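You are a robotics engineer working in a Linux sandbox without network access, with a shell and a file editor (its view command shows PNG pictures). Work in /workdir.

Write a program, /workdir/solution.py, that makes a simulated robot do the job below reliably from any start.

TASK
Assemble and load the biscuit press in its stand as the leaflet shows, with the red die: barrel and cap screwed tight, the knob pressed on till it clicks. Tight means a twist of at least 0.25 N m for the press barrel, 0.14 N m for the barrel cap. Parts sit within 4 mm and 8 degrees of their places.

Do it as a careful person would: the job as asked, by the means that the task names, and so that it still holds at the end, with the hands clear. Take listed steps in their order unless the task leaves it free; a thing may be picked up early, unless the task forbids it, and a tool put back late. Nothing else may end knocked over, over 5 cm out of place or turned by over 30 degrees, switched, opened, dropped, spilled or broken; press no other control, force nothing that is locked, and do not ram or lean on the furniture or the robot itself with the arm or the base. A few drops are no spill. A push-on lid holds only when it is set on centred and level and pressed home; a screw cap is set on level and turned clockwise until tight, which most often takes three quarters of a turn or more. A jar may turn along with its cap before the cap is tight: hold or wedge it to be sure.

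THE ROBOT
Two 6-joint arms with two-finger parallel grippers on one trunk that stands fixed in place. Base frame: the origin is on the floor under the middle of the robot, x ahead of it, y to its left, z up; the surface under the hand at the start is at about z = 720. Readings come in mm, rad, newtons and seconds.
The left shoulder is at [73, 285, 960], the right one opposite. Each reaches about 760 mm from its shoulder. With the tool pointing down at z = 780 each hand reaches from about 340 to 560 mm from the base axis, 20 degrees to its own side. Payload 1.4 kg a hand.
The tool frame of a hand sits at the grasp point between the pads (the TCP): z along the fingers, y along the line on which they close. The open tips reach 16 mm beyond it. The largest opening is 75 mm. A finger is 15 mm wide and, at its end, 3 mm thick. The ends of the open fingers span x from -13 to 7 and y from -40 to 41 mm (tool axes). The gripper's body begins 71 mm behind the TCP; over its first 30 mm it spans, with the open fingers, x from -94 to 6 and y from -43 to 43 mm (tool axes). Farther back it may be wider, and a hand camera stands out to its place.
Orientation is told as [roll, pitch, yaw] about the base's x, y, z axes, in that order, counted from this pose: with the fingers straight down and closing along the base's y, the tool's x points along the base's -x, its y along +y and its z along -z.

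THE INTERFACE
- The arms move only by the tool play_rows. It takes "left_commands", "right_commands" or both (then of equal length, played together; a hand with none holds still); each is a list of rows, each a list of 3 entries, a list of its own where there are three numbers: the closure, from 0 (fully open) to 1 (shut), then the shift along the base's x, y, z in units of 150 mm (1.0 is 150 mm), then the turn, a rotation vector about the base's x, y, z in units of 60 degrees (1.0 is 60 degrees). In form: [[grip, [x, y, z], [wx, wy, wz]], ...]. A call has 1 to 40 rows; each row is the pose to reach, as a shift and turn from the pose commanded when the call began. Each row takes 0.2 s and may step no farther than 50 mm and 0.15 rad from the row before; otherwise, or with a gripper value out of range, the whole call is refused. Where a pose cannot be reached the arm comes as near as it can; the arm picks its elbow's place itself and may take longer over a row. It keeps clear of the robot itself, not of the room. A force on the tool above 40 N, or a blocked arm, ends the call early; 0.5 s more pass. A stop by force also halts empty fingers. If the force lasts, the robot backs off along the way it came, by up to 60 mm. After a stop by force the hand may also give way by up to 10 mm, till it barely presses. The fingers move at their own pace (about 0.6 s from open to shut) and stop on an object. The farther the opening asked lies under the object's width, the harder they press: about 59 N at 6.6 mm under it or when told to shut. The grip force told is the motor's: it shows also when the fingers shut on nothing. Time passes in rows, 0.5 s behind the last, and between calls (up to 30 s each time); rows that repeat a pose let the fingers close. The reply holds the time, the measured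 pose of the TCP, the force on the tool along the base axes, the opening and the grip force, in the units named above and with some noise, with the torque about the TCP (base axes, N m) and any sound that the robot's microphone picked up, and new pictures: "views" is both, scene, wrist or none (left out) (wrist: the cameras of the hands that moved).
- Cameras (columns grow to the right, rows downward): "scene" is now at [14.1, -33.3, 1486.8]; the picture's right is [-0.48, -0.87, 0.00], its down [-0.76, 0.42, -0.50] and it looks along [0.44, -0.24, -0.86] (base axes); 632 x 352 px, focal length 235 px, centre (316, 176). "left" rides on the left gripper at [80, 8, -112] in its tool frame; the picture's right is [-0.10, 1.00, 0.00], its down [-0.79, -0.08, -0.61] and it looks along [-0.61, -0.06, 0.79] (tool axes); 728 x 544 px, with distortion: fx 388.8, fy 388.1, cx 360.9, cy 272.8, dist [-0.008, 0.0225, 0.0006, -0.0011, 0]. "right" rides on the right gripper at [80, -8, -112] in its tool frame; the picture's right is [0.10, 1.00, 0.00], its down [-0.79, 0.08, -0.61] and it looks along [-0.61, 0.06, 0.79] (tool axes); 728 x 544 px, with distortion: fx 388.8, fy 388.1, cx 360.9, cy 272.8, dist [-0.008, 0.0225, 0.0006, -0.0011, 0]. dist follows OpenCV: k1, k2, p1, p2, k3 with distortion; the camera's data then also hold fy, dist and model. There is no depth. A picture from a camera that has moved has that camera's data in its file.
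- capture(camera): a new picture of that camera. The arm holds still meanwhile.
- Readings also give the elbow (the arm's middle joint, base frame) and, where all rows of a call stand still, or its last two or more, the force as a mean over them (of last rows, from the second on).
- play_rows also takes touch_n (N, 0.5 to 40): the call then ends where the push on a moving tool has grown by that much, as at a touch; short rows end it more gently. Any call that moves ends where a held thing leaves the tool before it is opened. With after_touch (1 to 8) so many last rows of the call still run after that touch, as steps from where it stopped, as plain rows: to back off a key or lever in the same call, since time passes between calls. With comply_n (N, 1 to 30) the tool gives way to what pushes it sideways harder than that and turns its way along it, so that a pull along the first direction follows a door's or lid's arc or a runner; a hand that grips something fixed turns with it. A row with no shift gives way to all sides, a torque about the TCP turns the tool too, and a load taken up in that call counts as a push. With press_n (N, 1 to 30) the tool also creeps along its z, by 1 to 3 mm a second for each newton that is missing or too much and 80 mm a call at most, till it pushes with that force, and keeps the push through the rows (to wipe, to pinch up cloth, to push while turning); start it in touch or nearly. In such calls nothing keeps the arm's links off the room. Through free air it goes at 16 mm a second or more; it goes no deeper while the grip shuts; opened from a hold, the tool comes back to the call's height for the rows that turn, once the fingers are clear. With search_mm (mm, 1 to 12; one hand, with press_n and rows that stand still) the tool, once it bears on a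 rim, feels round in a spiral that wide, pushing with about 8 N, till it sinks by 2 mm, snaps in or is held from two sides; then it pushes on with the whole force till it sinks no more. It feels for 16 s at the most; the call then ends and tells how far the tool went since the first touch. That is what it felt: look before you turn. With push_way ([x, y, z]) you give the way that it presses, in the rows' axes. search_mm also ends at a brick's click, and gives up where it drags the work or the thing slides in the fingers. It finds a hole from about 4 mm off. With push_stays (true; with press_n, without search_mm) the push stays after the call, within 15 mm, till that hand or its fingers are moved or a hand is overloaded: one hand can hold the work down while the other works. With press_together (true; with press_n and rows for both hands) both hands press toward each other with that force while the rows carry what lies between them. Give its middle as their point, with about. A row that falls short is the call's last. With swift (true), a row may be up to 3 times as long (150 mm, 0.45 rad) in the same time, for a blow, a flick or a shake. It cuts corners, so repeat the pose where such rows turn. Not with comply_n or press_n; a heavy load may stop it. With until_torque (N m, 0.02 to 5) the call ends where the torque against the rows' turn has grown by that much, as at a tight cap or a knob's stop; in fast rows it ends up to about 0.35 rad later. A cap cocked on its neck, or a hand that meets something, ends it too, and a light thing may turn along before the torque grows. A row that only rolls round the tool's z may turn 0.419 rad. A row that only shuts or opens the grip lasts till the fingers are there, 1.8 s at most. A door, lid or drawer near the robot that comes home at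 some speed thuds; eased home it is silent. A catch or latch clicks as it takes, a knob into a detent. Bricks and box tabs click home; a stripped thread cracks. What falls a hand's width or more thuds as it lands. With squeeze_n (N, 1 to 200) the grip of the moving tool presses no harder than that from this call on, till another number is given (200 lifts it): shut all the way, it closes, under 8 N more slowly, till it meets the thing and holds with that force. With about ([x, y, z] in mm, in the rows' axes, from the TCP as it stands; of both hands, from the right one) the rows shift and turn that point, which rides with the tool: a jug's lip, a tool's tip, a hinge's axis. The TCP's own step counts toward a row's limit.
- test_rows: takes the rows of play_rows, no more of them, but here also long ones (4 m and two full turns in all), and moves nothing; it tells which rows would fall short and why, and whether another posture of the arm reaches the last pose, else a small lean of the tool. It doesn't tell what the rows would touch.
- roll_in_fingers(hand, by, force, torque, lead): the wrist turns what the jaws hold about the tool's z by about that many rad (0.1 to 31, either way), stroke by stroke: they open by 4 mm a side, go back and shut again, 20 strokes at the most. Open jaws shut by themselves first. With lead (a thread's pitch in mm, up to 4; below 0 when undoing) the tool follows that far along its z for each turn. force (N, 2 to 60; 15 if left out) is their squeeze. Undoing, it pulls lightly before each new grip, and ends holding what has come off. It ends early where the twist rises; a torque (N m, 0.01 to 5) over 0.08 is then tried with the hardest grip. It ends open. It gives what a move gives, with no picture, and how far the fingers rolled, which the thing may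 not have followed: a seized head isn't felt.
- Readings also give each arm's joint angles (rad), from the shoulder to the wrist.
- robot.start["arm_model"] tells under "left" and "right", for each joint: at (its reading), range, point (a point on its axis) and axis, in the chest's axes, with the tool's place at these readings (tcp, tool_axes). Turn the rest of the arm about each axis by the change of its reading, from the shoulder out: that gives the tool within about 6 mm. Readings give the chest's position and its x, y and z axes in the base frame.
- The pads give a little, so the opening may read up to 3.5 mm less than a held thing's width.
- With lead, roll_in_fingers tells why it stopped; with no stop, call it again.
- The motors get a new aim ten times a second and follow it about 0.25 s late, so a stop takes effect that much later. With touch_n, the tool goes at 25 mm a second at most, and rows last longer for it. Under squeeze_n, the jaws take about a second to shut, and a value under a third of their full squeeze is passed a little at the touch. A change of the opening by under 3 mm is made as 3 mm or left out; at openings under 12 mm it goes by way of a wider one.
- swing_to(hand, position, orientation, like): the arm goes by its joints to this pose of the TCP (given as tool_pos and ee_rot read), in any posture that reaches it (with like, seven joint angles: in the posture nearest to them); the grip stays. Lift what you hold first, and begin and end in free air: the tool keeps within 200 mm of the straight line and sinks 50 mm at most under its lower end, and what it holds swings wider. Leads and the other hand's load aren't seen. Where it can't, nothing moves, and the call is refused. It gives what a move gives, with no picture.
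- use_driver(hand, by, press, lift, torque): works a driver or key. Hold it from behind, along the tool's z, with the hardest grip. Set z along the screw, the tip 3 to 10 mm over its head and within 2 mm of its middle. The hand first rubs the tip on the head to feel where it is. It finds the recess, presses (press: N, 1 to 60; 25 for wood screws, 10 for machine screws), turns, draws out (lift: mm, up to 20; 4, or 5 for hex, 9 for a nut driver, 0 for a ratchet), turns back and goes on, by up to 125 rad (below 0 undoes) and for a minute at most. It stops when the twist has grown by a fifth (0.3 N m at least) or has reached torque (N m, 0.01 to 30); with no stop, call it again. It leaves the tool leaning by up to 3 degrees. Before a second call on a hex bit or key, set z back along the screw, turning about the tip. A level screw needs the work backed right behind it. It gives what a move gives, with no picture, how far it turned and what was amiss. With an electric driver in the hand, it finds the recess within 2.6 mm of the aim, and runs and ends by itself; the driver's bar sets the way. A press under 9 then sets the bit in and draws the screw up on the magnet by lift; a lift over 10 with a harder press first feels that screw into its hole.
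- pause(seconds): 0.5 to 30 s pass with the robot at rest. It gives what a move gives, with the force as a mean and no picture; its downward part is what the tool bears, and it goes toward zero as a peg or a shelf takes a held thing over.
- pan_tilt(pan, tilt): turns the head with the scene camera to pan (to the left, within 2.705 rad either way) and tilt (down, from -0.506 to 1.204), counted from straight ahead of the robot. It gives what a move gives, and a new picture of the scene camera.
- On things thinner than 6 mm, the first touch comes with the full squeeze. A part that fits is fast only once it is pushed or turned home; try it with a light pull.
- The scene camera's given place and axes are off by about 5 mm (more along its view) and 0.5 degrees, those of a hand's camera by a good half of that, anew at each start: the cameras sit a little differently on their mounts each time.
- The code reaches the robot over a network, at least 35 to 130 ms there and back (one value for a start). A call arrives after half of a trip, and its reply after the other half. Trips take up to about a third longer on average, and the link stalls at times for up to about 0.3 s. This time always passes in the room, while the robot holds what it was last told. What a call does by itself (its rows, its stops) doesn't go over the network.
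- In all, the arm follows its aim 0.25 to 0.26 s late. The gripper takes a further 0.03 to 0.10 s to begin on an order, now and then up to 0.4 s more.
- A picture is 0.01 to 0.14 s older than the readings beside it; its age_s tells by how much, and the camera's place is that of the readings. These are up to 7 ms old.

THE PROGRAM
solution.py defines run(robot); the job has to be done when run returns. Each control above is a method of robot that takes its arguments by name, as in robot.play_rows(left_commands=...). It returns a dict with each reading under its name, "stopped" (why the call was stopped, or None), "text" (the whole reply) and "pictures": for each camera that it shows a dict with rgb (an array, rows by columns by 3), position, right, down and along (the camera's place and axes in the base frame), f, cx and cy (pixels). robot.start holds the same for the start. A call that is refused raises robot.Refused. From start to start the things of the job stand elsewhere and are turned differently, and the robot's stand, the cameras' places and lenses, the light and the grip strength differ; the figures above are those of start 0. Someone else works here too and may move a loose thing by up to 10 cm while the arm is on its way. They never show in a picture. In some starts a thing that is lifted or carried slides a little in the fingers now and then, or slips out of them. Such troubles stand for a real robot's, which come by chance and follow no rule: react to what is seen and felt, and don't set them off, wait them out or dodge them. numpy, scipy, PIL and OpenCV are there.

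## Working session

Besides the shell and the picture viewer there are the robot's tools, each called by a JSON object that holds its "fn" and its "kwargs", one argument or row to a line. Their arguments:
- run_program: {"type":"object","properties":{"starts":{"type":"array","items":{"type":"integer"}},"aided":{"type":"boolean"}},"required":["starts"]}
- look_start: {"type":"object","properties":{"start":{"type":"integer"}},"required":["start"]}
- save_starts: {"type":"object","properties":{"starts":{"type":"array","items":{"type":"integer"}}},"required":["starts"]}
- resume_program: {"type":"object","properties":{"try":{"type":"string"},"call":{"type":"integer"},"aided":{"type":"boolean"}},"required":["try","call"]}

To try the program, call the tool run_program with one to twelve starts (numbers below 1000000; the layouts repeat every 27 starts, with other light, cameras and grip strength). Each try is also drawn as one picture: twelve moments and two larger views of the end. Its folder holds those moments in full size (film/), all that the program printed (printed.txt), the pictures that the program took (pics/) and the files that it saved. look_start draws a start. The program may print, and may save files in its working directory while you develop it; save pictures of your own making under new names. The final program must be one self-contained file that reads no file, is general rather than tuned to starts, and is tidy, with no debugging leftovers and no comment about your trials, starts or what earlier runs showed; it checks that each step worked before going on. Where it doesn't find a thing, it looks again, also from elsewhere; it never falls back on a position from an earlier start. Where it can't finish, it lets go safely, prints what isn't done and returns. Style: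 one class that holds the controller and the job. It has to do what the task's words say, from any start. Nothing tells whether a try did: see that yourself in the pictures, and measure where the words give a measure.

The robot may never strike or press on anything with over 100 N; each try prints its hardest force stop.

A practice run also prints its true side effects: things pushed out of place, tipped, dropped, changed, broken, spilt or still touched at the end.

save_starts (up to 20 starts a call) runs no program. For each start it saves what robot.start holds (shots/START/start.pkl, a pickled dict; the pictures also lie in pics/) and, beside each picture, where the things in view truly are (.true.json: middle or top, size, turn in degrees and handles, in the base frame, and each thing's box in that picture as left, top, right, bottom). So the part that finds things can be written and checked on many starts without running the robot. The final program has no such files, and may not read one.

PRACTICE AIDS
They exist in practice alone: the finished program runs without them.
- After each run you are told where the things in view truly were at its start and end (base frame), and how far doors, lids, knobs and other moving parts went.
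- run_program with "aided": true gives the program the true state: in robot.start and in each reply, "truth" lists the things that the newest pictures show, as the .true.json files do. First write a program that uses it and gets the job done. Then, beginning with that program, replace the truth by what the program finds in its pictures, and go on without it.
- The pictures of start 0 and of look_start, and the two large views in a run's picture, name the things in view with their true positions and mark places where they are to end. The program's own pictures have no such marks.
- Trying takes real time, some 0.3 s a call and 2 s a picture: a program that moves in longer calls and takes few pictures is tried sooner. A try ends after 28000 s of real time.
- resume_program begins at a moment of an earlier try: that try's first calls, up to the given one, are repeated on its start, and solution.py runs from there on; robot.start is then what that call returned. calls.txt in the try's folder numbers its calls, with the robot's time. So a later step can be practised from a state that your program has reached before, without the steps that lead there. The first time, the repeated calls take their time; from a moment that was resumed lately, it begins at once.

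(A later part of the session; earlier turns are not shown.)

```bash
cd /workdir; cat dev/src/1_*.py dev/src/2_*.py
```

```text
"""Assemble and load the biscuit press: ring, red die, barrel, dough, plunger, cap, knob.

Every picture is matched against edge models of the parts. One Kalman filter holds the poses
of the parts together with the errors of both arms and of the cameras, so the robot calibrates
itself while it works. Grasps and paths are planned against the filter's world. Lengths are in
mm, angles in rad; a pose is a 4 x 4 matrix, and most helpers also take stacks of poses.
"""
from itertools import product
from types import SimpleNamespace as Record

import cv2
import numpy as np
from numpy.linalg import inv, norm, solve
from scipy.spatial import ConvexHull
from scipy.spatial.transform import Rotation

cv2.setNumThreads(1)

DEG = np.pi / 180
X, Y, Z = np.eye(3)


# ---------------------------------------------------------------- poses

def pose(shift=(0, 0, 0), turn=(0, 0, 0)):
    """The pose with this shift and rotation vector."""
    shift, turn = np.broadcast_arrays(np.asarray(shift, float), np.asarray(turn, float))
    out = np.zeros(shift.shape[:-1] + (4, 4))
    matrices = Rotation.from_rotvec(turn.reshape(-1, 3).copy()).as_matrix()
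    out[..., :3, :3] = matrices.reshape(shift.shape + (3,))
    out[..., :3, 3] = shift
    out[..., 3, 3] = 1
    return out


def spin(axis, angle):
    return pose(turn=np.multiply.outer(angle, axis))


def slide(axis, length):
    return pose(np.multiply.outer(length, axis))


def nudge(step):
    """The pose of a six-vector: shift, then rotation vector."""
    return pose(step[..., :3], step[..., 3:])


def twist(frame):
    """The six-vector of a pose; undoes nudge."""
    return np.concatenate([frame[..., :3, 3], Rotation.from_matrix(frame[..., :3, :3]).as_rotvec()], -1)


def carry(frame, points):
    """Points of a frame, expressed in its parent."""
    return points @ frame[..., :3, :3].swapaxes(-1, -2) + frame[..., None, :3, 3]


def adjoint(frame):
    """Matrix that expresses a small motion of a frame in its parent's coordinates."""
    out = np.zeros((6, 6))
    out[:3, :3] = out[3:, 3:] = frame[:3, :3]
    out[:3, 3:] = np.cross(frame[:3, 3], frame[:3, :3].T).T
    return out


def spread(shift, turn):
    """Covariance of a pose from standard deviations in mm and degrees."""
    return np.diag(np.r_[np.ones(3) * shift, np.ones(3) * turn * DEG] ** 2)


def lean(frame):
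    """Angle between a frame's z axis and the vertical."""
    return np.arccos(np.clip(frame[..., 2, 2], -1, 1))


def in_steps(start, tools):
    """The poses of a path, with more put in wherever a step would be too long for one row."""
    path = [start]
    for tool in tools:
        move = twist(inv(path[-1]) @ tool)
        count = int(max(norm(move[:3]) / 46, norm(move[3:]) / 0.145)) + 1
        path.extend(path[-1] @ nudge(np.outer(np.arange(1, count + 1) / count, move)))
    return np.array(path[1:])


# ---------------------------------------------------------------- arms

SIDE = {"left": 1, "right": -1}
FINGERS_DOWN = spin(Y, np.pi)
JOINT_OFFSETS = [(0, 0, 0), (20, 0, 0), (0, 0, 264), (245, 0, 60), (0, 0, -74), (0, 0, 0)]
JOINT_AXES = np.array([Z, Y, Y, Y, X, Z])
JOINT_ZEROS = np.array([0, 0, -np.pi / 2, -np.pi / 2, 0, 0])
JOINT_MIN = np.array([-2.0, -1.535, 0.35, -1.535, -1.535, -2.059])
JOINT_MAX = np.array([2.0, 2.059, 3.054, 1.535, 1.535, 2.059])
JOINT_FLEX = np.array([0, 0.04, 0.02, 0.45, 1.0, 0]) * DEG     # per N m of load
JOINT_GIVE = 1 / np.array([80, 80, 80, 10, 10, 10])             # of the motors, per N m
JOINT_FRICTION = np.array([0.17, 0.42, 0.28, 0.33, 0.22, 0.19]) * DEG     # how far a joint trails its aim
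SHOULDER_PLAY = 0.12 * DEG
TOOL = pose((-44, 0, -166.3)) @ FINGERS_DOWN
LINK_MASSES = [(1, (0, 0, 132), 1.5), (2, (122, 0, 30), 1.0), (3, (0, 0, -37), 0.8),
               (5, (0, 0, -41), 0.7), (5, (-124, 0, -55), 0.1)]    # joint, centre, kg


def shoulder(hand):
    return np.array([60, 300.0 * SIDE[hand], 960])


def joint_frames(hand, joints, errors=None):
    """Poses of the six joints after their turns; errors are extra poses ahead of each joint."""
    frame, frames = pose(shoulder(hand)), []
    for j in range(6):
        frame = frame @ pose(JOINT_OFFSETS[j])
        if errors is not None:
            frame = frame @ errors[j]
        frame = frame @ spin(JOINT_AXES[j], joints[..., j] + JOINT_ZEROS[j])
        frames.append(frame)
    return frames


def forward(hand, joints):
    """Tool pose of the ideal arm, as the robot reads and is commanded."""
    return joint_frames(hand, joints)[-1] @ TOOL


def backward(hand, tool):
    """Joint angles of the ideal arm for a tool pose; out of reach, the elbow leaves its range."""
    flange = tool @ inv(TOOL)
    wrist = flange[..., :3, 3] - shoulder(hand)
    swing = np.arctan2(wrist[..., 1], wrist[..., 0])
    rest = spin(Z, -swing) @ flange
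    pitch = np.arctan2(rest[..., 0, 2], rest[..., 2, 2])
    out = np.hypot(wrist[..., 0], wrist[..., 1]) - 20 + 74 * np.sin(pitch)
    up = wrist[..., 2] + 74 * np.cos(pitch)
    upper, fore = 264, np.hypot(245, 60)
    bend = np.arccos(np.clip((out**2 + up**2 - upper**2 - fore**2) / (2 * upper * fore), -1, 1))
    lift = np.arctan2(out, up) - np.arctan2(fore * np.sin(bend), upper + fore * np.cos(bend))
    elbow = bend + np.arctan2(60, 245)
    return np.stack([swing, lift, elbow, pitch + np.pi - lift - elbow,
                     np.arcsin(np.clip(-rest[..., 1, 2], -1, 1)),
                     np.arctan2(rest[..., 1, 0], rest[..., 1, 1])], -1)


def joint_room(joints):
    """Angle left to the nearest joint limit."""
    return np.minimum(joints - JOINT_MIN, JOINT_MAX - joints).min(-1)


def jacobian(hand, joints, point):
    """Per joint: how its turn moves a point of the tool (m) and turns the tool."""
    frames = np.array(joint_frames(hand, joints))
    axes = (frames[:, :3, :3] @ JOINT_AXES[:, :, None])[:, :, 0]
    return np.c_[np.cross(axes, point - frames[:, :3, 3]) / 1000, axes]


def sag(hand, joints):
    """How far the arm's own weight bends each joint beyond its reading."""
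    frames, torque = joint_frames(hand, joints), np.zeros(np.shape(joints))
    for link, centre, mass in LINK_MASSES:
        centre = frames[link][..., :3, :] @ (*centre, 1)
        for j in range(1, link + 1):
            arm, axis = centre - frames[j][..., :3, 3], frames[j][..., :3, :3] @ JOINT_AXES[j]
            torque[..., j] += 9.81e-3 * mass * (arm[..., 0] * axis[..., 1] - arm[..., 1] * axis[..., 0])
    return torque * JOINT_FLEX


def finger_hulls(width):
    """Corner points of the convex pieces of the gripper, in the tool frame."""
    tip = [(5.5, 0, 16), (5.9, 2.6, 16.3), (-8.2, 0, 15), (-8.2, 2.6, 15)]
    middle = [(6, 0, -11.5), (6.1, 7.4, -11.5), (-31, 0, -11.5), (-31, 4, -11.5)]
    root = [(6.4, 0, -50), (6.4, 23.2, -50), (-64, 0, -50), (-64, 20, -50)]
    plate = list(product((-94, 9), (-3, 25), (-72, -60)))
    pieces = [(np.array(piece, float) + (0, width / 2, 0)) * (1, side, 1)
              for piece in (tip + middle, middle + root, root + plate) for side in (1, -1)]
    return pieces + [np.array(list(product((-94, 9), (-44, 44), (-101, -60))), float)]


def hand_balls(width):
    """Balls (x, y, z, radius) that fill the gripper, its camera and the wrist."""
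    finger = [(3.7, 1.5, 14.5, 1.7), (-1.5, 1.5, 14.2, 1.7), (-6.6, 1.5, 13.5, 1.7)]
    for z, thick, back in ((8, 4, -14), (0, 5.4, -21), (-11, 7.4, -31), (-23, 12, -41),
                           (-36, 17, -52), (-52, 23, -68)):
        finger += [(x, thick / 2, z, thick / 2) for x in np.linspace(6 - thick / 2, back + thick / 2, 4)]
    finger += [(x, y, -68, 7) for x in np.linspace(-88, 3, 6) for y in (2, 18)]
    finger = np.array(finger) + (0, width / 2, 0, 0)
    body = [(x, y, -80, 16) for x in np.linspace(-80, -8, 4) for y in (-29, 0, 29)]
    body += [(-44, 0, -120, 42), (-44, 0, -166, 42), (20, 0, -125, 22), (50, 0, -130, 22), (87, 0, -120, 33)]
    return np.vstack([finger, finger * (1, -1, 1, 1), body])


def forearm(frames):
    """Centres of balls along the forearm and the wrist."""
    elbow, wrist = frames[2][..., None, :3, 3], frames[3][..., None, :3, 3]
    return wrist + np.linspace(0, 1, 5)[:, None] * (elbow - wrist)


def other_hand(hand):
    return "left" if hand == "right" else "right"


def between(route, *counts):
    """Postures along the legs of a route, so many on each leg."""
    counts = np.broadcast_to(counts, len(route) - 1)
    return np.vstack([np.linspace(a, b, n, endpoint=False) for a, b, n in zip(route, route[1:], counts)] + [route[-1]])


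# ---------------------------------------------------------------- models

BOARD_TOP, TABLE_TOP = 730.0, 720.0
BOARD_HALF = np.array([360.0, 140.0])


def outline(corners, z):
    """The sides of a level polygon as line segments."""
    return [((*a, z), (*b, z)) for a, b in zip(corners, np.roll(corners, -1, 0))]


def rectangle(x0, x1, y0, y1):
    return [(x0, y0), (x1, y0), (x1, y1), (x0, y1)]


def prism(corners, z0, z1):
    return [(*corner, z) for corner in corners for z in (z0, z1)]


def rings(*circles, count=8):
    """Points on level circles (radius, z) round the z axis."""
    angles = np.arange(count) * 2 * np.pi / count
    return np.vstack([np.c_[r * np.cos(angles), r * np.sin(angles), np.full(count, z)] for r, z in circles])


def along(lines, step):
    """Points and tangents spaced along line segments."""
    points, tangents = [np.zeros((0, 3))], [np.zeros((0, 3))]
    for a, b in np.array(lines, float):
        count = max(1, int(norm(b - a) / step))
        points.append(a + np.outer((np.arange(count) + 0.5) / count, b - a))
        tangents.append(np.tile((b - a) / norm(b - a), (count, 1)))
    return np.vstack(points), np.vstack(tangents)


def model(circles=(), lines=(), walls=(), tubes=(), hulls=(), tints=(), step=2.0, rests=(0,), side=90, lookalikes=()):
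    """A thing in its own frame (z up from its foot).

    circles (r, z), lines (a, b) and the sides of walls (r, z0, z1) show as edges in a picture;
    tubes (inner r, outer r, z0, z1) and convex hulls are its solid; tints pair a colour with
    points that show it. Its axis may lean by any of its rests (degrees, the usual one first), and
    leans by side when it lies. Moved by one of its lookalikes, it shows nearly the same edges.
    """
    points, tangents = along(lines, step)
    for r, z in circles:
        circle = rings((r, z), count=int(2 * np.pi * r / step))
        points, tangents = np.vstack([points, circle]), np.vstack([tangents, np.cross(Z, circle) / r])
    skin = [rings((r, z0), (r, (z0 + z1) / 2), (r, z1), count=12) for _, r, z0, z1 in tubes]
    skin = np.vstack(skin + [np.array(hull, float) for hull in hulls] or [points])
    planes = [np.unique(ConvexHull(hull).equations.round(5), axis=0) for hull in hulls]
    centre = (skin.min(0) + skin.max(0)) / 2
    return Record(points=points, tangents=tangents, walls=walls, tubes=tubes, planes=planes, tints=tints,
                  skin=skin, centre=centre, size=norm(skin - centre, axis=1).max(), rests=rests, side=side,
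                  lookalikes=np.reshape(lookalikes, (-1, 4, 4)))


def board_model():
    top = rectangle(-359.6, 359.6, -139.6, 139.6)
    inner, outer = (along(outline(rectangle(-360 - d, 360 + d, -140 - d, 140 + d), 0), 50)[0] for d in (-14, 12))
    return model(lines=outline(top, -0.9), hulls=[prism(top, -10, -0.9)], step=6,
                 tints=[("pale", inner), ("dim", outer)])


def stand_model():
    base = rectangle(-74.15, 74.15, -54.4, 54.4)
    block = np.array([(47.8, 4.9), (47.8, 33.7), (10, 33.7), (34.6, 4.9)])
    blocks = [block * signs for signs in product((1, -1), repeat=2)]
    lines = outline(base, 0.5) + outline(base, 15.5)
    lines += [side for corners in blocks for z in (16.55, 28) for side in outline(corners, z)]
    return model(lines=lines, hulls=[prism(base, 0, 15.5)] + [prism(b, 16.55, 28) for b in blocks], step=3,
                 tints=[("dim", np.array(list(product((-65, -30, 30, 65), (-45, -18, 18, 45), (15,)))))])


def ring_model():
    wings = [rectangle(side * 28.5, side * 43.6, -3.7, 3.7) for side in (1, -1)]
    lines = [side for wing in wings for z in (0.3, 15.8) for side in outline(wing, z)[:3]]
    lines += [((*corner, 0.3), (*corner, 15.8)) for wing in wings for corner in wing[1:3]]
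    return model(circles=[(28.62, 24.3), (26.33, 24.3), (28.7, 0.3), (18, 5), (25.4, 5)], lines=lines,
                 walls=[(29, 1, 23)], tubes=[(26.3, 28.6, 0.3, 24.3), (18, 28, 0.3, 5)],
                 hulls=[prism(wing, 0.3, 15.8) for wing in wings],
                 tints=[("steel", rings((27, 12), (20, 3)))], rests=(0, 90, 180),
                 lookalikes=spin(Z, np.arange(15, 180, 15) * DEG))


def die_model(colour):
    return model(circles=[(23.93, 7.9), (23.68, 0.75)], walls=[(24, 2, 6)], tubes=[(0, 23.7, 0, 7.9)],
                 tints=[(colour, rings((20, 6), (4, 8)))])


MODELS = {
    "board": board_model(),
    "stand": stand_model(),
    "green die": die_model("green"),
    "yellow die": die_model("yellow"),
    "die": die_model("red"),
    "knob": model(circles=[(17.5, 25.8), (17.7, 16.2), (11.5, 0.3)], walls=[(17.8, 17, 24), (11.7, 1, 14)],
                  tubes=[(0, 17.5, 16.2, 25.8), (0, 11.5, 0, 16.2), (0, 10, 25.8, 28.5)],
                  tints=[("red", rings((14, 21), (7, 8)))], rests=(0, 70, 90, 180), side=70),
    "dough": model(circles=[(18.6, 69.6), (19.4, 1.2)], walls=[(20, 3, 67)], tubes=[(0, 18.6, 0, 69.6), (0, 19.9, 4, 66)],
                   tints=[("yellow", rings((14, 8), (14, 35), (12, 67), count=6))], rests=(0, 90)),
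    "cap": model(circles=[(28.9, 18.7), (28.7, 0.2), (6.9, 19)], walls=[(28.9, 2, 17)],
                 tubes=[(0, 28.7, 0.2, 18.7)], tints=[("dark", rings((24, 5), (20, 15)))], rests=(0, 90, 180)),
    "barrel": model(circles=[(24.47, 0), (24.47, 99.7), (21.5, 0), (21.5, 99.7), (26.8, 44.9), (26.8, 74.9)],
                    walls=[(24.6, 3, 43), (24.6, 77, 97), (27, 47, 73)],
                    tubes=[(21.5, 24.47, 0, 99.7), (21.5, 26.8, 44.9, 74.9)],
                    tints=[("dark", rings((27, 53), (27, 61), (27, 69), count=18)[np.arange(54) % 18 < 2])], rests=(90, 0, 180),
                    lookalikes=pose(np.outer((100, 120), Z), np.pi * X)),
    "ring": ring_model(),
    "plunger": model(circles=[(20.26, 12.1), (20.5, 0.3), (3, 66.3)], walls=[(20.7, 1, 11), (4.9, 14, 62)],
                     tubes=[(0, 20.26, 0.3, 12.1), (0, 4.9, 12.1, 63), (0, 3, 63, 66.3)],
                     tints=[("steel", rings((16, 8), (1, 45)))], rests=(0, 106), side=106),
}

# The counters behind and to the right of the work table, and what stands on them, in the board's frame.
SURROUNDINGS = model(hulls=[prism(rectangle(-900, 900, 235, 900), -300, 145),
                            prism(rectangle(-900, 900, 285, 900), 0, 420),
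                            prism(rectangle(390, 900, -120, 900), -300, 145),
                            prism(rectangle(460, 900, -120, 900), 0, 220)])

# The robot's own table and, round the z axis, the foot of an arm.
TRUNK = model(hulls=[prism(rectangle(-200, 165, -445, 445), 760, 866)])
ARM_FOOT = model(tubes=[(0, 62, -100, 52)], circles=[(62, 0)])


def squeezed(shape, axis, width):
    """A soft, round shape that is pressed to this width along an axis of its frame."""
    factor = width / (2 * shape.walls[0][0])
    press = np.eye(3) - (1 - factor) * np.outer(axis, axis)
    return Record(**{**vars(shape), "points": shape.points @ press, "tangents": shape.tangents @ press,
                     "walls": np.array(shape.walls) * (factor, 1, 1),
                     "tubes": np.array(shape.tubes) * (1, factor, 1, 1)})


def finger_model(width):
    """The fingers' edges as their own camera sees them."""
    chains = np.array([[(5.9, 2.6, 16.3), (6.1, 7.4, -11.5), (6.35, 23.2, -50)],
                       [(5, 0, 15.9), (-8.2, 0, 14.8), (-44, 1.6, -28.4)]]) + (0, width / 2, 0)
    return model(lines=[chain[i:i + 2] * (1, side, 1) for chain in chains for i in (0, 1) for side in (1, -1)])


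def distance(shape, points):
    """Lower bound of the distance from points (in the shape's frame) to its solid; negative inside."""
    out = np.full(points.shape[:-1], np.inf)
    radius, z = np.hypot(points[..., 0], points[..., 1]), points[..., 2]
    for _, outer, z0, z1 in shape.tubes:
        out = np.minimum(out, np.maximum(radius - outer, np.maximum(z0 - z, z - z1)))
    for planes in shape.planes:
        out = np.minimum(out, (points @ planes[:, :3].T + planes[:, 3]).max(-1))
    return out


def hidden(shape, points, eye, skin=0.25):
    """Which of the points the shape hides from the eye; all in the shape's frame."""
    rays, out = eye - points, np.zeros(len(points), bool)
    a = (rays[:, :2] ** 2).sum(1) + 1e-12
    b, c = (points[:, :2] * rays[:, :2]).sum(1), (points[:, :2] ** 2).sum(1)
    with np.errstate(all="ignore"):
        for inner, outer, z0, z1 in shape.tubes:
            ends = (np.array([[z0 + skin], [z1 - skin]]) - points[:, 2]) / rays[:, 2]
            first, last = np.maximum(ends.min(0), 0), np.minimum(ends.max(0), 1)
            t = np.array([first, last, np.clip(-b / a, first, last)])
            radius = np.sqrt(a * t * t + 2 * b * t + c)
            out |= (first < last) & (radius[2] < outer - skin) & (radius.max(0) > inner + skin * (inner > 0))
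        for planes in shape.planes:
            rate = rays @ planes[:, :3].T
            t = -(points @ planes[:, :3].T + planes[:, 3] + skin) / rate
            out |= np.where(rate < 0, t, 0).max(1).clip(0) < np.where(rate >= 0, t, 1).min(1).clip(None, 1)
    return out
```

```bash
cd /workdir; cat dev/src/3_*.py
```

```text
# ---------------------------------------------------------------- pictures

def ramp(values, low, high):
    return np.clip((values - low) / (high - low), 0, 1)


def make_view(picture):
    """A picture with its lens, gradients and colour classes; free marks the usable pixels."""
    image = cv2.GaussianBlur(picture["rgb"].astype(np.float32), (0, 0), 0.7)
    red, green, blue = cv2.split(image)
    bright = np.maximum(np.maximum(red, green), blue) + 10
    level = bright / np.percentile(np.minimum(green, red), 92)
    tints = {"red": ramp((red - np.maximum(green, blue)) / bright, 0.25, 0.4),
             "green": ramp((green - np.maximum(red, blue)) / bright, 0.04, 0.14)}
    tints["yellow"] = ramp((np.minimum(red, green) - blue) / bright, 0.16, 0.26) * (1 - tints["red"])
    plain = 1 - np.maximum.reduce(list(tints.values()))
    tints.update(dark=ramp(level, 0.62, 0.45) * plain, dim=ramp(level, 0.9, 0.7),
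                 steel=ramp(level, 0.08, 0.2) * plain, pale=ramp(level, 0.6, 0.8))
    return Record(dx=cv2.Sobel(image, -1, 1, 0, scale=1 / 8), dy=cv2.Sobel(image, -1, 0, 1, scale=1 / 8),
                  focal=np.float32([picture["f"], picture.get("fy", picture["f"])]),
                  centre=np.float32([picture["cx"], picture["cy"]]),
                  lens=np.float32(picture.get("dist", np.zeros(5))),
                  free=np.ones(red.shape, np.uint8), tints=tints, flows={}, ahead=None, seen={})


def camera_pose(picture):
    axes = np.array([picture["right"], picture["down"], picture["along"]], float).T
    return pose(picture["position"], Rotation.from_matrix(axes).as_rotvec())


def project(view, points):
    """Pixels of points in the camera's frame."""
    depth = np.maximum(points[..., 2], 1)
    x, y = points[..., 0] / depth, points[..., 1] / depth
    k1, k2, p1, p2, _ = view.lens
    r = np.minimum(x * x + y * y, 3)
    gain = 1 + r * (k1 + r * k2) + 2 * (p1 * y + p2 * x).clip(-0.01, 0.01)
    return np.stack([x * gain + p2 * r, y * gain + p1 * r], -1) * view.focal + view.centre


def sample(image, pixels):
    """Image values at an (m, n, 2) array of pixels; zero outside."""
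    return cv2.remap(image, np.float32(pixels).clip(-9, 9999), None, cv2.INTER_LINEAR)


def cover(view, free, points):
    """Clear the mask where a convex piece lies, given by its corners in the camera's frame."""
    if points[:, 2].min() > 5:
        corners = cv2.convexHull(project(view, points).round().astype(np.int32))
        cv2.fillConvexPoly(free, corners, 0)
        cv2.polylines(free, [corners], True, 0, 5)


def flow(view, blur):
    """Edge directions as doubled-angle vectors of about unit length, blurred."""
    if blur not in view.flows:
        if blur:
            view.flows[blur] = cv2.GaussianBlur(flow(view, 0), (0, 0), blur)
        else:
            xx, yy, xy = (view.dx**2).mean(2), (view.dy**2).mean(2), (view.dx * view.dy).mean(2)
            weight = view.free / (xx + yy + 6 + cv2.GaussianBlur(xx + yy, (0, 0), 3))
            view.flows[blur] = np.dstack([(xx - yy) * weight, 2 * xy * weight])
    return view.flows[blur]


def edges(shape, eye):
    """Edge points and tangents of a shape that it does not itself hide from the eye."""
    sides = []
    for r, z0, z1 in shape.walls:
        opening = np.arccos(r / max(r, np.hypot(eye[0], eye[1])))
        for angle in np.arctan2(eye[1], eye[0]) + np.array([opening, -opening]):
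            sides.append([(r * np.cos(angle), r * np.sin(angle), z) for z in (z0, z1)])
    points, tangents = (np.vstack(pair) for pair in zip((shape.points, shape.tangents), along(sides, 2)))
    shown = ~hidden(shape, points, eye)
    return points[shown], tangents[shown]


def concealed(points, others):
    """Which points of the camera's frame lie behind other things, given as (shape, pose)."""
    out = np.zeros(len(points), bool)
    for shape, frame in others:
        back = inv(frame)
        out |= hidden(shape, carry(back, points), back[:3, 3], -0.3)
    return out


def sight(view, shape, frame, others):
    """The edges of a shape at a pose (camera frame) that the picture can show."""
    points, tangents = edges(shape, inv(frame)[:3, 3])
    seen = carry(frame, points)
    pixels = project(view, seen)
    shown = (seen[:, 2] > 30) & (pixels > 3).all(1) & (pixels < np.array(view.free.shape[::-1]) - 4).all(1)
    free = sample(view.free, pixels[None])[0] > 0
    shown &= free if view.ahead is None else free | (seen @ view.ahead[:3] + view.ahead[3] > 0)
    shown[shown] = ~concealed(seen[shown], others)
    return points[shown], tangents[shown]


def image_normals(view, frame, points, tangents):
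    pixels = project(view, carry(frame, points))
    way = project(view, carry(frame, points + 0.1 * tangents)) - pixels
    return pixels, way[:, ::-1] * (-1, 1) / (norm(way, axis=1, keepdims=True) + 1e-9)


def thin(points, tangents, most):
    keep = np.linspace(0, len(points) - 1, min(most, len(points))).astype(int)
    return points[keep], tangents[keep]


def colour_votes(view, shape, frames, middle, free, others=()):
    """For poses near a middle one: the summed colour agreement of the tint points, and how many show."""
    agree, shown = np.zeros((2, len(frames)))
    eye = inv(middle)[:3, 3]
    for tint, points in shape.tints:
        if len(shape.walls):
            points = carry(spin(Z, np.arctan2(eye[1], eye[0])), points)
            points = points[(distance(shape, points) < 0) | ~hidden(shape, points, eye)]
        points = points[~concealed(carry(middle, points), others)]
        if len(points):
            pixels = project(view, carry(np.float32(frames), np.float32(points)))
            usable = sample(free, pixels)
            agree += (sample(view.tints[tint], pixels) * usable).sum(1)
            shown += usable.sum(1)
    return agree, shown


def edge_votes(view, frames, middle, points, tangents, blur, free):
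    """For poses near a middle one: the summed edge agreement of the points, and how many show."""
    x, y = image_normals(view, middle, points, tangents)[1].T
    pixels = project(view, carry(np.float32(frames), np.float32(points)))
    found, usable = sample(flow(view, blur), pixels), sample(free, pixels)
    return (found[..., 0] * usable) @ (x * x - y * y) + (found[..., 1] * usable) @ (2 * x * y), usable.sum(1)


def pixel_slopes(view, frame, points, normals):
    """How a small motion of the frame moves each point's pixel along its normal."""
    seen = carry(frame, points)
    pull = normals * view.focal / seen[:, 2:]
    pull = np.c_[pull, -(pull * seen[:, :2]).sum(1) / seen[:, 2]] @ frame[:3, :3]
    return np.c_[pull, np.cross(points, pull)]


def anneal(view, shape, guess, cov, others):
    """Coarse pose search: ever narrower random draws from the prior, kept by edges and colour."""
    points, tangents = thin(*sight(view, shape, guess, others), 110)
    if len(points) < 12:
        return guess
    root = np.linalg.cholesky(cov)
    slopes = pixel_slopes(view, guess, points, image_normals(view, guess, points, tangents)[1])
    doubt = np.sqrt(((slopes @ root) ** 2).sum(1).mean())
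    chance, best, width = np.random.default_rng(0), np.zeros((1, 6)), 1.3
    while doubt * width > 1.2:
        count = int(np.clip(150 * doubt * width, 600, 6000))
        draws = np.vstack([best, best[chance.integers(len(best), size=count)]
                           + width * chance.standard_normal((count, 6))])
        frames = guess @ nudge(draws @ root.T)
        blur = 4 if doubt * width > 14 else 2.5 if doubt * width > 5 else 1.2
        score = edge_votes(view, frames, frames[0], points, tangents, blur, view.free)[0] / len(points)
        agree, shown = colour_votes(view, shape, frames, frames[0], view.free, others)
        score *= (agree + 2) / (shown + 2) * np.exp(-0.004 * (draws**2).sum(1))
        best, width = draws[np.argsort(-score)[:25]], width * 0.4
    return guess @ nudge(root @ best[0])


def edge_offsets(view, pixels, normals, reach):
    """The three strongest edges across each pixel's normal: their offsets and weights."""
    steps = np.arange(-reach - 1, reach + 1.01, 0.5)
    line = pixels[:, None] + steps[:, None] * normals[:, None]
    dx, dy = sample(view.dx, line), sample(view.dy, line)
    x, y = normals[:, 0, None, None], normals[:, 1, None, None]
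    across, aside = (np.sqrt((g**2).mean(2)) for g in (dx * x + dy * y, dy * x - dx * y))
    before, here, after = across[:, :-2], across[:, 1:-1], across[:, 2:]
    peak = (here > before) & (here >= after) & (here > 1.2) & (aside[:, 1:-1] < 0.5 * here + 0.3)
    offsets = steps[1:-1] + 0.25 * (before - after) / np.minimum(before - 2 * here + after, -1e-6)
    order = np.argsort(-here * peak, 1)[:, :3]
    return np.take_along_axis(offsets * peak, order, 1), np.take_along_axis(ramp(here, 0, 8) * peak, order, 1)


def fit(view, shape, guess, cov, others=()):
    """Fit a shape to a picture from a prior pose (camera frame); None if too little of it shows."""
    prior, frame = inv(cov), anneal(view, shape, guess, cov, others)
    for reach, scale in ((4, 2), (3, 1.2), (2, 0.7)):
        points, tangents = sight(view, shape, frame, others)
        if len(points) < 16:
            return None
        pixels, normals = image_normals(view, frame, points, tangents)
        offsets, strengths = edge_offsets(view, pixels, normals, reach)
        slopes, rows = pixel_slopes(view, frame, points, normals), np.arange(len(points))
        for _ in range(4):
            misses = offsets - ((project(view, carry(frame, points)) - pixels) * normals).sum(1)[:, None]
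            weights = strengths / (1 + (misses / scale) ** 2) ** 2
            miss, weight = misses[rows, weights.argmax(1)], weights.max(1)
            information = prior + slopes.T @ (slopes * weight[:, None])
            pull = slopes.T @ (weight * miss) - prior @ twist(inv(guess) @ frame)
            frame = frame @ nudge(solve(information, pull))
    step = twist(inv(guess) @ frame)
    agree, shown = colour_votes(view, shape, frame[None], frame, view.free, others)
    allowed = np.maximum(1, 0.45 * view.focal[0] / carry(frame, points)[:, 2])
    matched = ((abs(misses) < allowed[:, None]) * ramp(strengths, 0, 0.3)).max(1)
    support = matched.mean() * (agree[0] + 3) / (shown[0] + 3)
    return Record(frame=frame, cov=inv(information), count=len(points), support=support,
                  surprise=step @ prior @ step)


def in_view(view, point, margin=90):
    """Whether a point of the camera's frame lies in or near the picture."""
    pixel = project(view, point)
    return point[2] > 40 and (pixel > -margin).all() and (pixel < np.array(view.free.shape[::-1]) + margin).all()


def shortlist(shape, views, masks, groups, tile=120.0, count=8):
    """The most promising distinct poses among groups of candidates (turn, positions), over all views."""
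    scores, poses = [np.zeros(0)], [np.zeros((0, 4, 4))]
    for turn, spots in groups:
        tiles = np.floor(spots[:, :2] / tile) @ (1, 1000)
        for key in np.unique(tiles):
            frames = pose(spots[tiles == key]) @ turn
            middle = pose(spots[tiles == key].mean(0)) @ turn
            usable = [(view, inv(view.eye), free) for view, free in zip(views, masks)
                      if in_view(view, (inv(view.eye) @ middle)[:3, 3])]
            usable = sorted(usable, key=lambda entry: norm((entry[1] @ middle)[:3, 3]))[:4]
            agree, shown = sum((np.array(colour_votes(view, shape, back @ frames, back @ middle, free))
                                for view, back, free in usable), np.zeros((2, len(frames))))
            colour = agree / (shown + 1)
            frames, colour = frames[colour > 0.45], colour[colour > 0.45]
            if len(frames):
                agree, shown = sum(np.array(edge_votes(
                    view, back @ frames, back @ middle, *thin(*edges(shape, inv(back @ middle)[:3, 3]), 60),
                    2.0, free)) for view, back, free in usable)
                scores.append(agree / (shown + 40) * colour)
                poses.append(frames)
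    poses, best = np.vstack(poses)[np.argsort(-np.concatenate(scores))], []
    while len(poses) and len(best) < count:
        best.append(poses[0])
        poses = poses[(norm(poses[:, :3, 3] - best[-1][:3, 3], axis=1) > 14)
                      | (poses[:, :3, 2] @ best[-1][:3, 2] < 0.7)]
    return best


def grid(*axes):
    return np.stack(np.meshgrid(*axes, indexing="ij"), -1).reshape(-1, len(axes))
```

```bash
cd /workdir; cat dev/src/4_*.py
```

```text
# ---------------------------------------------------------------- the robot and its job

LINK_DOUBT = [spread(2, 0.35 + 1.1 * axis) for axis in JOINT_AXES]
GOOD_SUPPORT = 0.35       # share of a model's edges that a picture must show to confirm a pose
FOUND_SUPPORT = 0.40      # the same for a thing that is searched for
SURE_SUPPORT = 0.55       # the same where one or two pictures have to do
SIGHT_LINE = np.array([-0.36, 0, 0.93])     # from a hand's camera past its fingertips
FLOOR_BONUS = 10.0        # well-known flat surfaces may be approached this much closer
PAD = np.array([-1.0, 0, 11])               # the spot of the finger pads that meets a part's axis
TIP_CORNERS = np.array([(5.5, 16.0), (-8.2, 15.0)]) - PAD[::2]
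TOP_TILTS = np.arange(-60, 76, 7.5) * DEG
SIDE_TILTS = np.array([-135, -112, -90, -75, 75, 90, 112, 135, 180]) * DEG
GRASP_TURNS = np.arange(0, 360, 15) * DEG
BACK_OFF = 60.0
HOVER = 30.0
STROKE_STEP = 5 * DEG
RELAY_COST = 3.0
ATTEMPTS = 30
PITCH = 3.0
PECKS = np.vstack([np.zeros((3, 3)), rings((1.0, 0), count=6)[[0, 3, 1, 4, 2, 5]], rings((2.0, 0), count=6)])
SHAKE = np.array([0.4, 0.7, -0.6, 0.6, 0.6, 0.6]) * DEG
SHAKE_FADE = np.array([1, -0.85, 0.7, -0.6, 0.5, -0.4, 0.3, -0.2, 0])

# The leaflet's steps. Heights are those of the part's foot over the foot of its base: where it
# could meet a rim (entries), where it is let go (release), where it then lies (rest) and where it
# ends (seat). On the part, the fingertips reach down to tip, and from the side they take it at one
# of its middles. Gripped with its squeeze (N), it is as wide as its width.
JOB = {
    "ring": Record(base="stand", entries=[28], release=15, rest=16, seat=16,
                   tip=13.5, middles=[12], squeeze=60, width=57),
    "die": Record(base="ring", entries=[24.3], release=20.5, rest=5, seat=5,
                  tip=3.5, middles=[4.5], squeeze=20, width=46.5),
    "barrel": Record(base="ring", entries=[24.3], release=18, rest=20.5, seat=12.5,
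                     tip=48, middles=[60, 30, 88], squeeze=60, width=52),
    "dough": Record(base="barrel", entries=[100], release=46, rest=0, seat=0,
                    tip=60, middles=[35], squeeze=4, width=36),
    "plunger": Record(base="barrel", entries=[100], release=70, rest=70, seat=70,
                      tip=40, middles=[40], squeeze=40, width=9),
    "cap": Record(base="barrel", entries=[120, 100], release=93, rest=95.5, seat=88,
                  tip=4, middles=[9.5], squeeze=40, width=57),
    "knob": Record(base="plunger", entries=[66.3], release=55, rest=54, seat=54,
                   tip=13, middles=[20], squeeze=60, width=34.5),
}
TIGHT = {"barrel": 0.25, "cap": 0.14}       # N m
DROPPED = ("die", "dough")                  # the same either way up, and let go above their places


def grasps(name):
    """Tool poses in a part's frame. Rows: from above at each tilt, then from the side and below;
    columns: turns about the part's axis."""
    part = JOB[name]
    drops = (np.c_[np.sin(TOP_TILTS), np.cos(TOP_TILTS)] @ TIP_CORNERS.T).max(1)
    tilts, heights = np.vstack([np.c_[TOP_TILTS, part.tip + drops], grid(SIDE_TILTS, part.middles)]).T
    tilted = slide(Z, heights) @ spin(Y, -tilts) @ FINGERS_DOWN @ pose(-PAD)
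    return spin(Z, GRASP_TURNS) @ tilted[:, None]


def open_width(name):
    return min(75, JOB[name].width + 25)


def grip_doubt(frame, shift, turn):
    """Covariance of a part at this pose in the tool: it can slide and turn between the pads."""
    local = adjoint(inv(frame) @ pose(PAD))
    own = spread(0.01, (0.01, 0.01, 0.5 * turn))
    return local @ spread((shift, 0.4, shift), (0.6, turn, 0.6)) @ local.T + own


class BiscuitPress:
    """Sees, plans and moves, and with that does the job."""

    def __init__(self, robot):
        self.robot = robot
        self.reply = robot.start
        self.joints = {hand: backward(hand, self.reading(hand)) for hand in SIDE}
        self.play = dict.fromkeys(SIDE, 0.0)
        self.droop = {hand: np.zeros(6) for hand in SIDE}
        self.command = {hand: self.reading(hand) for hand in SIDE}
        self.opening = {hand: robot.start[hand + "_gripper_width"] for hand in SIDE}
        self.adrift = set()         # hands whose commanded pose is known only roughly
        self.lost = set()           # things that are not where they were last seen
        self.slack = 0.0            # how much closer than usual the hands may come to other things
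        self.clicked = False        # whether the knob has been heard to click
        self.sounds = []
        links = [*range(6), "tool", "jitter", "camera"]
        names = [*product(SIDE, links), "scene", *MODELS]
        self.slots = {name: slice(6 * i, 6 * i + 6) for i, name in enumerate(names)}
        self.cov = np.zeros((6 * len(names), 6 * len(names)))
        self.frames, self.parents = {}, {}
        for hand in SIDE:
            for j in range(6):
                self.believe((hand, j), pose(), LINK_DOUBT[j])
            self.believe((hand, "tool"), pose(), spread(0.7, 0.2))
            self.believe((hand, "jitter"), pose(), spread(0.2, 0.04))
            mount = inv(self.reading(hand)) @ camera_pose(robot.start["pictures"][hand])
            self.believe((hand, "camera"), mount, spread((2, 2, 4), 0.2), hand)

    # ------------------------------------------------------------ the filter

    def believe(self, name, frame, cov, parent=None):
        """Start a frame afresh at this pose in its parent."""
        slot = self.slots[name]
        self.frames[name], self.parents[name] = frame, parent
        self.lost.discard(name)
        self.cov[slot, :] = self.cov[:, slot] = 0
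        self.cov[slot, slot] = cov

    def loosen(self, name, cov):
        self.cov[self.slots[name], self.slots[name]] += cov

    def attach(self, name, parent, cov):
        """Let a thing ride with another parent from where it is now."""
        self.believe(name, inv(self.world(parent)) @ self.world(name), cov, parent)

    def things(self):
        """The things whose places are known."""
        return [name for name in MODELS if name in self.frames and not self.lost & {name, self.parents[name]}]

    def held(self, hand):
        return next((name for name in self.things() if self.parents[name] == hand), None)

    def true_arm(self, hand, joints):
        """Bent joint angles, joint frames and tool pose of the real arm at these readings."""
        bent = joints + sag(hand, joints)
        bent[..., 0] += self.play[hand]
        frames = joint_frames(hand, bent, [self.frames[hand, j] for j in range(6)])
        return bent, frames, frames[-1] @ TOOL @ self.frames[hand, "tool"] @ self.frames[hand, "jitter"]

    def aim(self, hand, tool):
        """The joint readings at which the real tool has this pose."""
        joints = backward(hand, tool)
        for _ in range(3):
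            joints = backward(hand, tool @ inv(self.true_arm(hand, joints)[2]) @ forward(hand, joints))
        return joints

    def chain(self, name):
        """The world pose of a frame or hand, and the filter's frames it hangs on with theirs."""
        if name in SIDE:
            bent, frames, tool = self.true_arm(name, self.joints[name])
            links = [((name, j), frames[j] @ spin(JOINT_AXES[j], -bent[j] - JOINT_ZEROS[j])) for j in range(6)]
            return tool, links + [((name, "tool"), tool), ((name, "jitter"), tool)]
        base, links = self.chain(self.parents[name]) if self.parents[name] else (pose(), [])
        frame = base @ self.frames[name]
        return frame, links + [(name, frame)]

    def world(self, name):
        return self.chain(name)[0]

    def relative(self, camera, name):
        """A thing's pose in a camera's frame, and how it changes with the filter's state."""
        (eye, eye_links), (frame, links) = self.chain(camera), self.chain(name)
        slope = np.zeros((6, len(self.cov)))
        for sign, group in ((1, links), (-1, eye_links)):
            for link, link_frame in group:
                slope[:, self.slots[link]] += sign * adjoint(inv(frame) @ link_frame)
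        return inv(eye) @ frame, slope

    def measure(self, view, name, shape=None):
        """Fit a thing in the newest picture; a convincing fit corrects all that it depends on."""
        shape = shape or MODELS[name]
        if name == "dough" and self.parents[name] in SIDE:
            shape = squeezed(shape, self.frames[name][1, :3], self.reply[self.parents[name] + "_gripper_width"] + 0.5)
        guess, slope = self.relative(view.camera, name)
        cov = slope @ self.cov @ slope.T + spread(0.12, 0.12 / shape.size / DEG)
        result = fit(view, shape, guess, cov, self.occluders(self.world(view.camera), name))
        if result is None:
            return None
        result.good = result.support > GOOD_SUPPORT and result.surprise < 40
        if result.good:
            gain = self.cov @ solve(cov, slope).T
            for _ in range(2):
                step = gain @ twist(inv(self.relative(view.camera, name)[0]) @ result.frame)
                for link, frame in self.frames.items():
                    self.frames[link] = frame @ nudge(step[self.slots[link]])
            self.cov -= gain @ (cov - result.cov) @ gain.T
            self.cov = (self.cov + self.cov.T) / 2
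        view.seen[name] = result
        return result

    def occluders(self, eye, name):
        """The other things, with their poses in the frame of a camera."""
        return [(MODELS[other], inv(eye) @ self.world(other)) for other in self.things()
                if other not in (name, "board") and name not in SIDE]

    def study(self, hand, picture, fingers=False):
        """Take a hand camera's picture into the filter."""
        view = make_view(picture)
        view.camera = (hand, "camera")
        width = self.reply[hand + "_gripper_width"]
        swing = adjoint(inv(self.world(hand)) @ pose(shoulder(hand)))[:, 5] * 0.6 * SHOULDER_PLAY
        jitter = spread(0.4, 0.15) if self.held(hand) else spread(0.2, 0.04)
        self.believe((hand, "jitter"), pose(), jitter + np.outer(swing, swing))
        if fingers:
            self.measure(view, hand, finger_model(width))
        mount = self.frames[hand, "camera"]
        for piece in finger_hulls(width):
            cover(view, view.free, carry(inv(mount), piece))
        view.ahead, view.flows = mount[0] - (0, 0, 0, 10), {}
        for name in sorted(self.things(), key=lambda name: (name != "stand", name != "board")):
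            if self.parents[name] not in SIDE or self.parents[name] == hand:
                self.measure(view, name)
        board, slope = self.relative(view.camera, "board")
        view.eye, view.doubt = inv(board), slope @ self.cov @ slope.T
        return view

    def reading(self, hand):
        turn = Rotation.from_euler("xyz", self.reply[hand + "_ee_rot"]).as_rotvec()
        return pose(self.reply[hand + "_tool_pos"], turn) @ FINGERS_DOWN

    def note(self, reply):
        """Take in the robot's reply."""
        self.reply = reply
        if reply.get("heard"):
            self.sounds.append(reply["heard"])
        for hand in SIDE:
            joints = backward(hand, self.reading(hand))
            slack = self.play[hand] - 0.42 * (joints[0] - self.joints[hand][0])
            self.play[hand] = np.clip(slack, -SHOULDER_PLAY, SHOULDER_PLAY)
            self.joints[hand] = joints
        return reply
```

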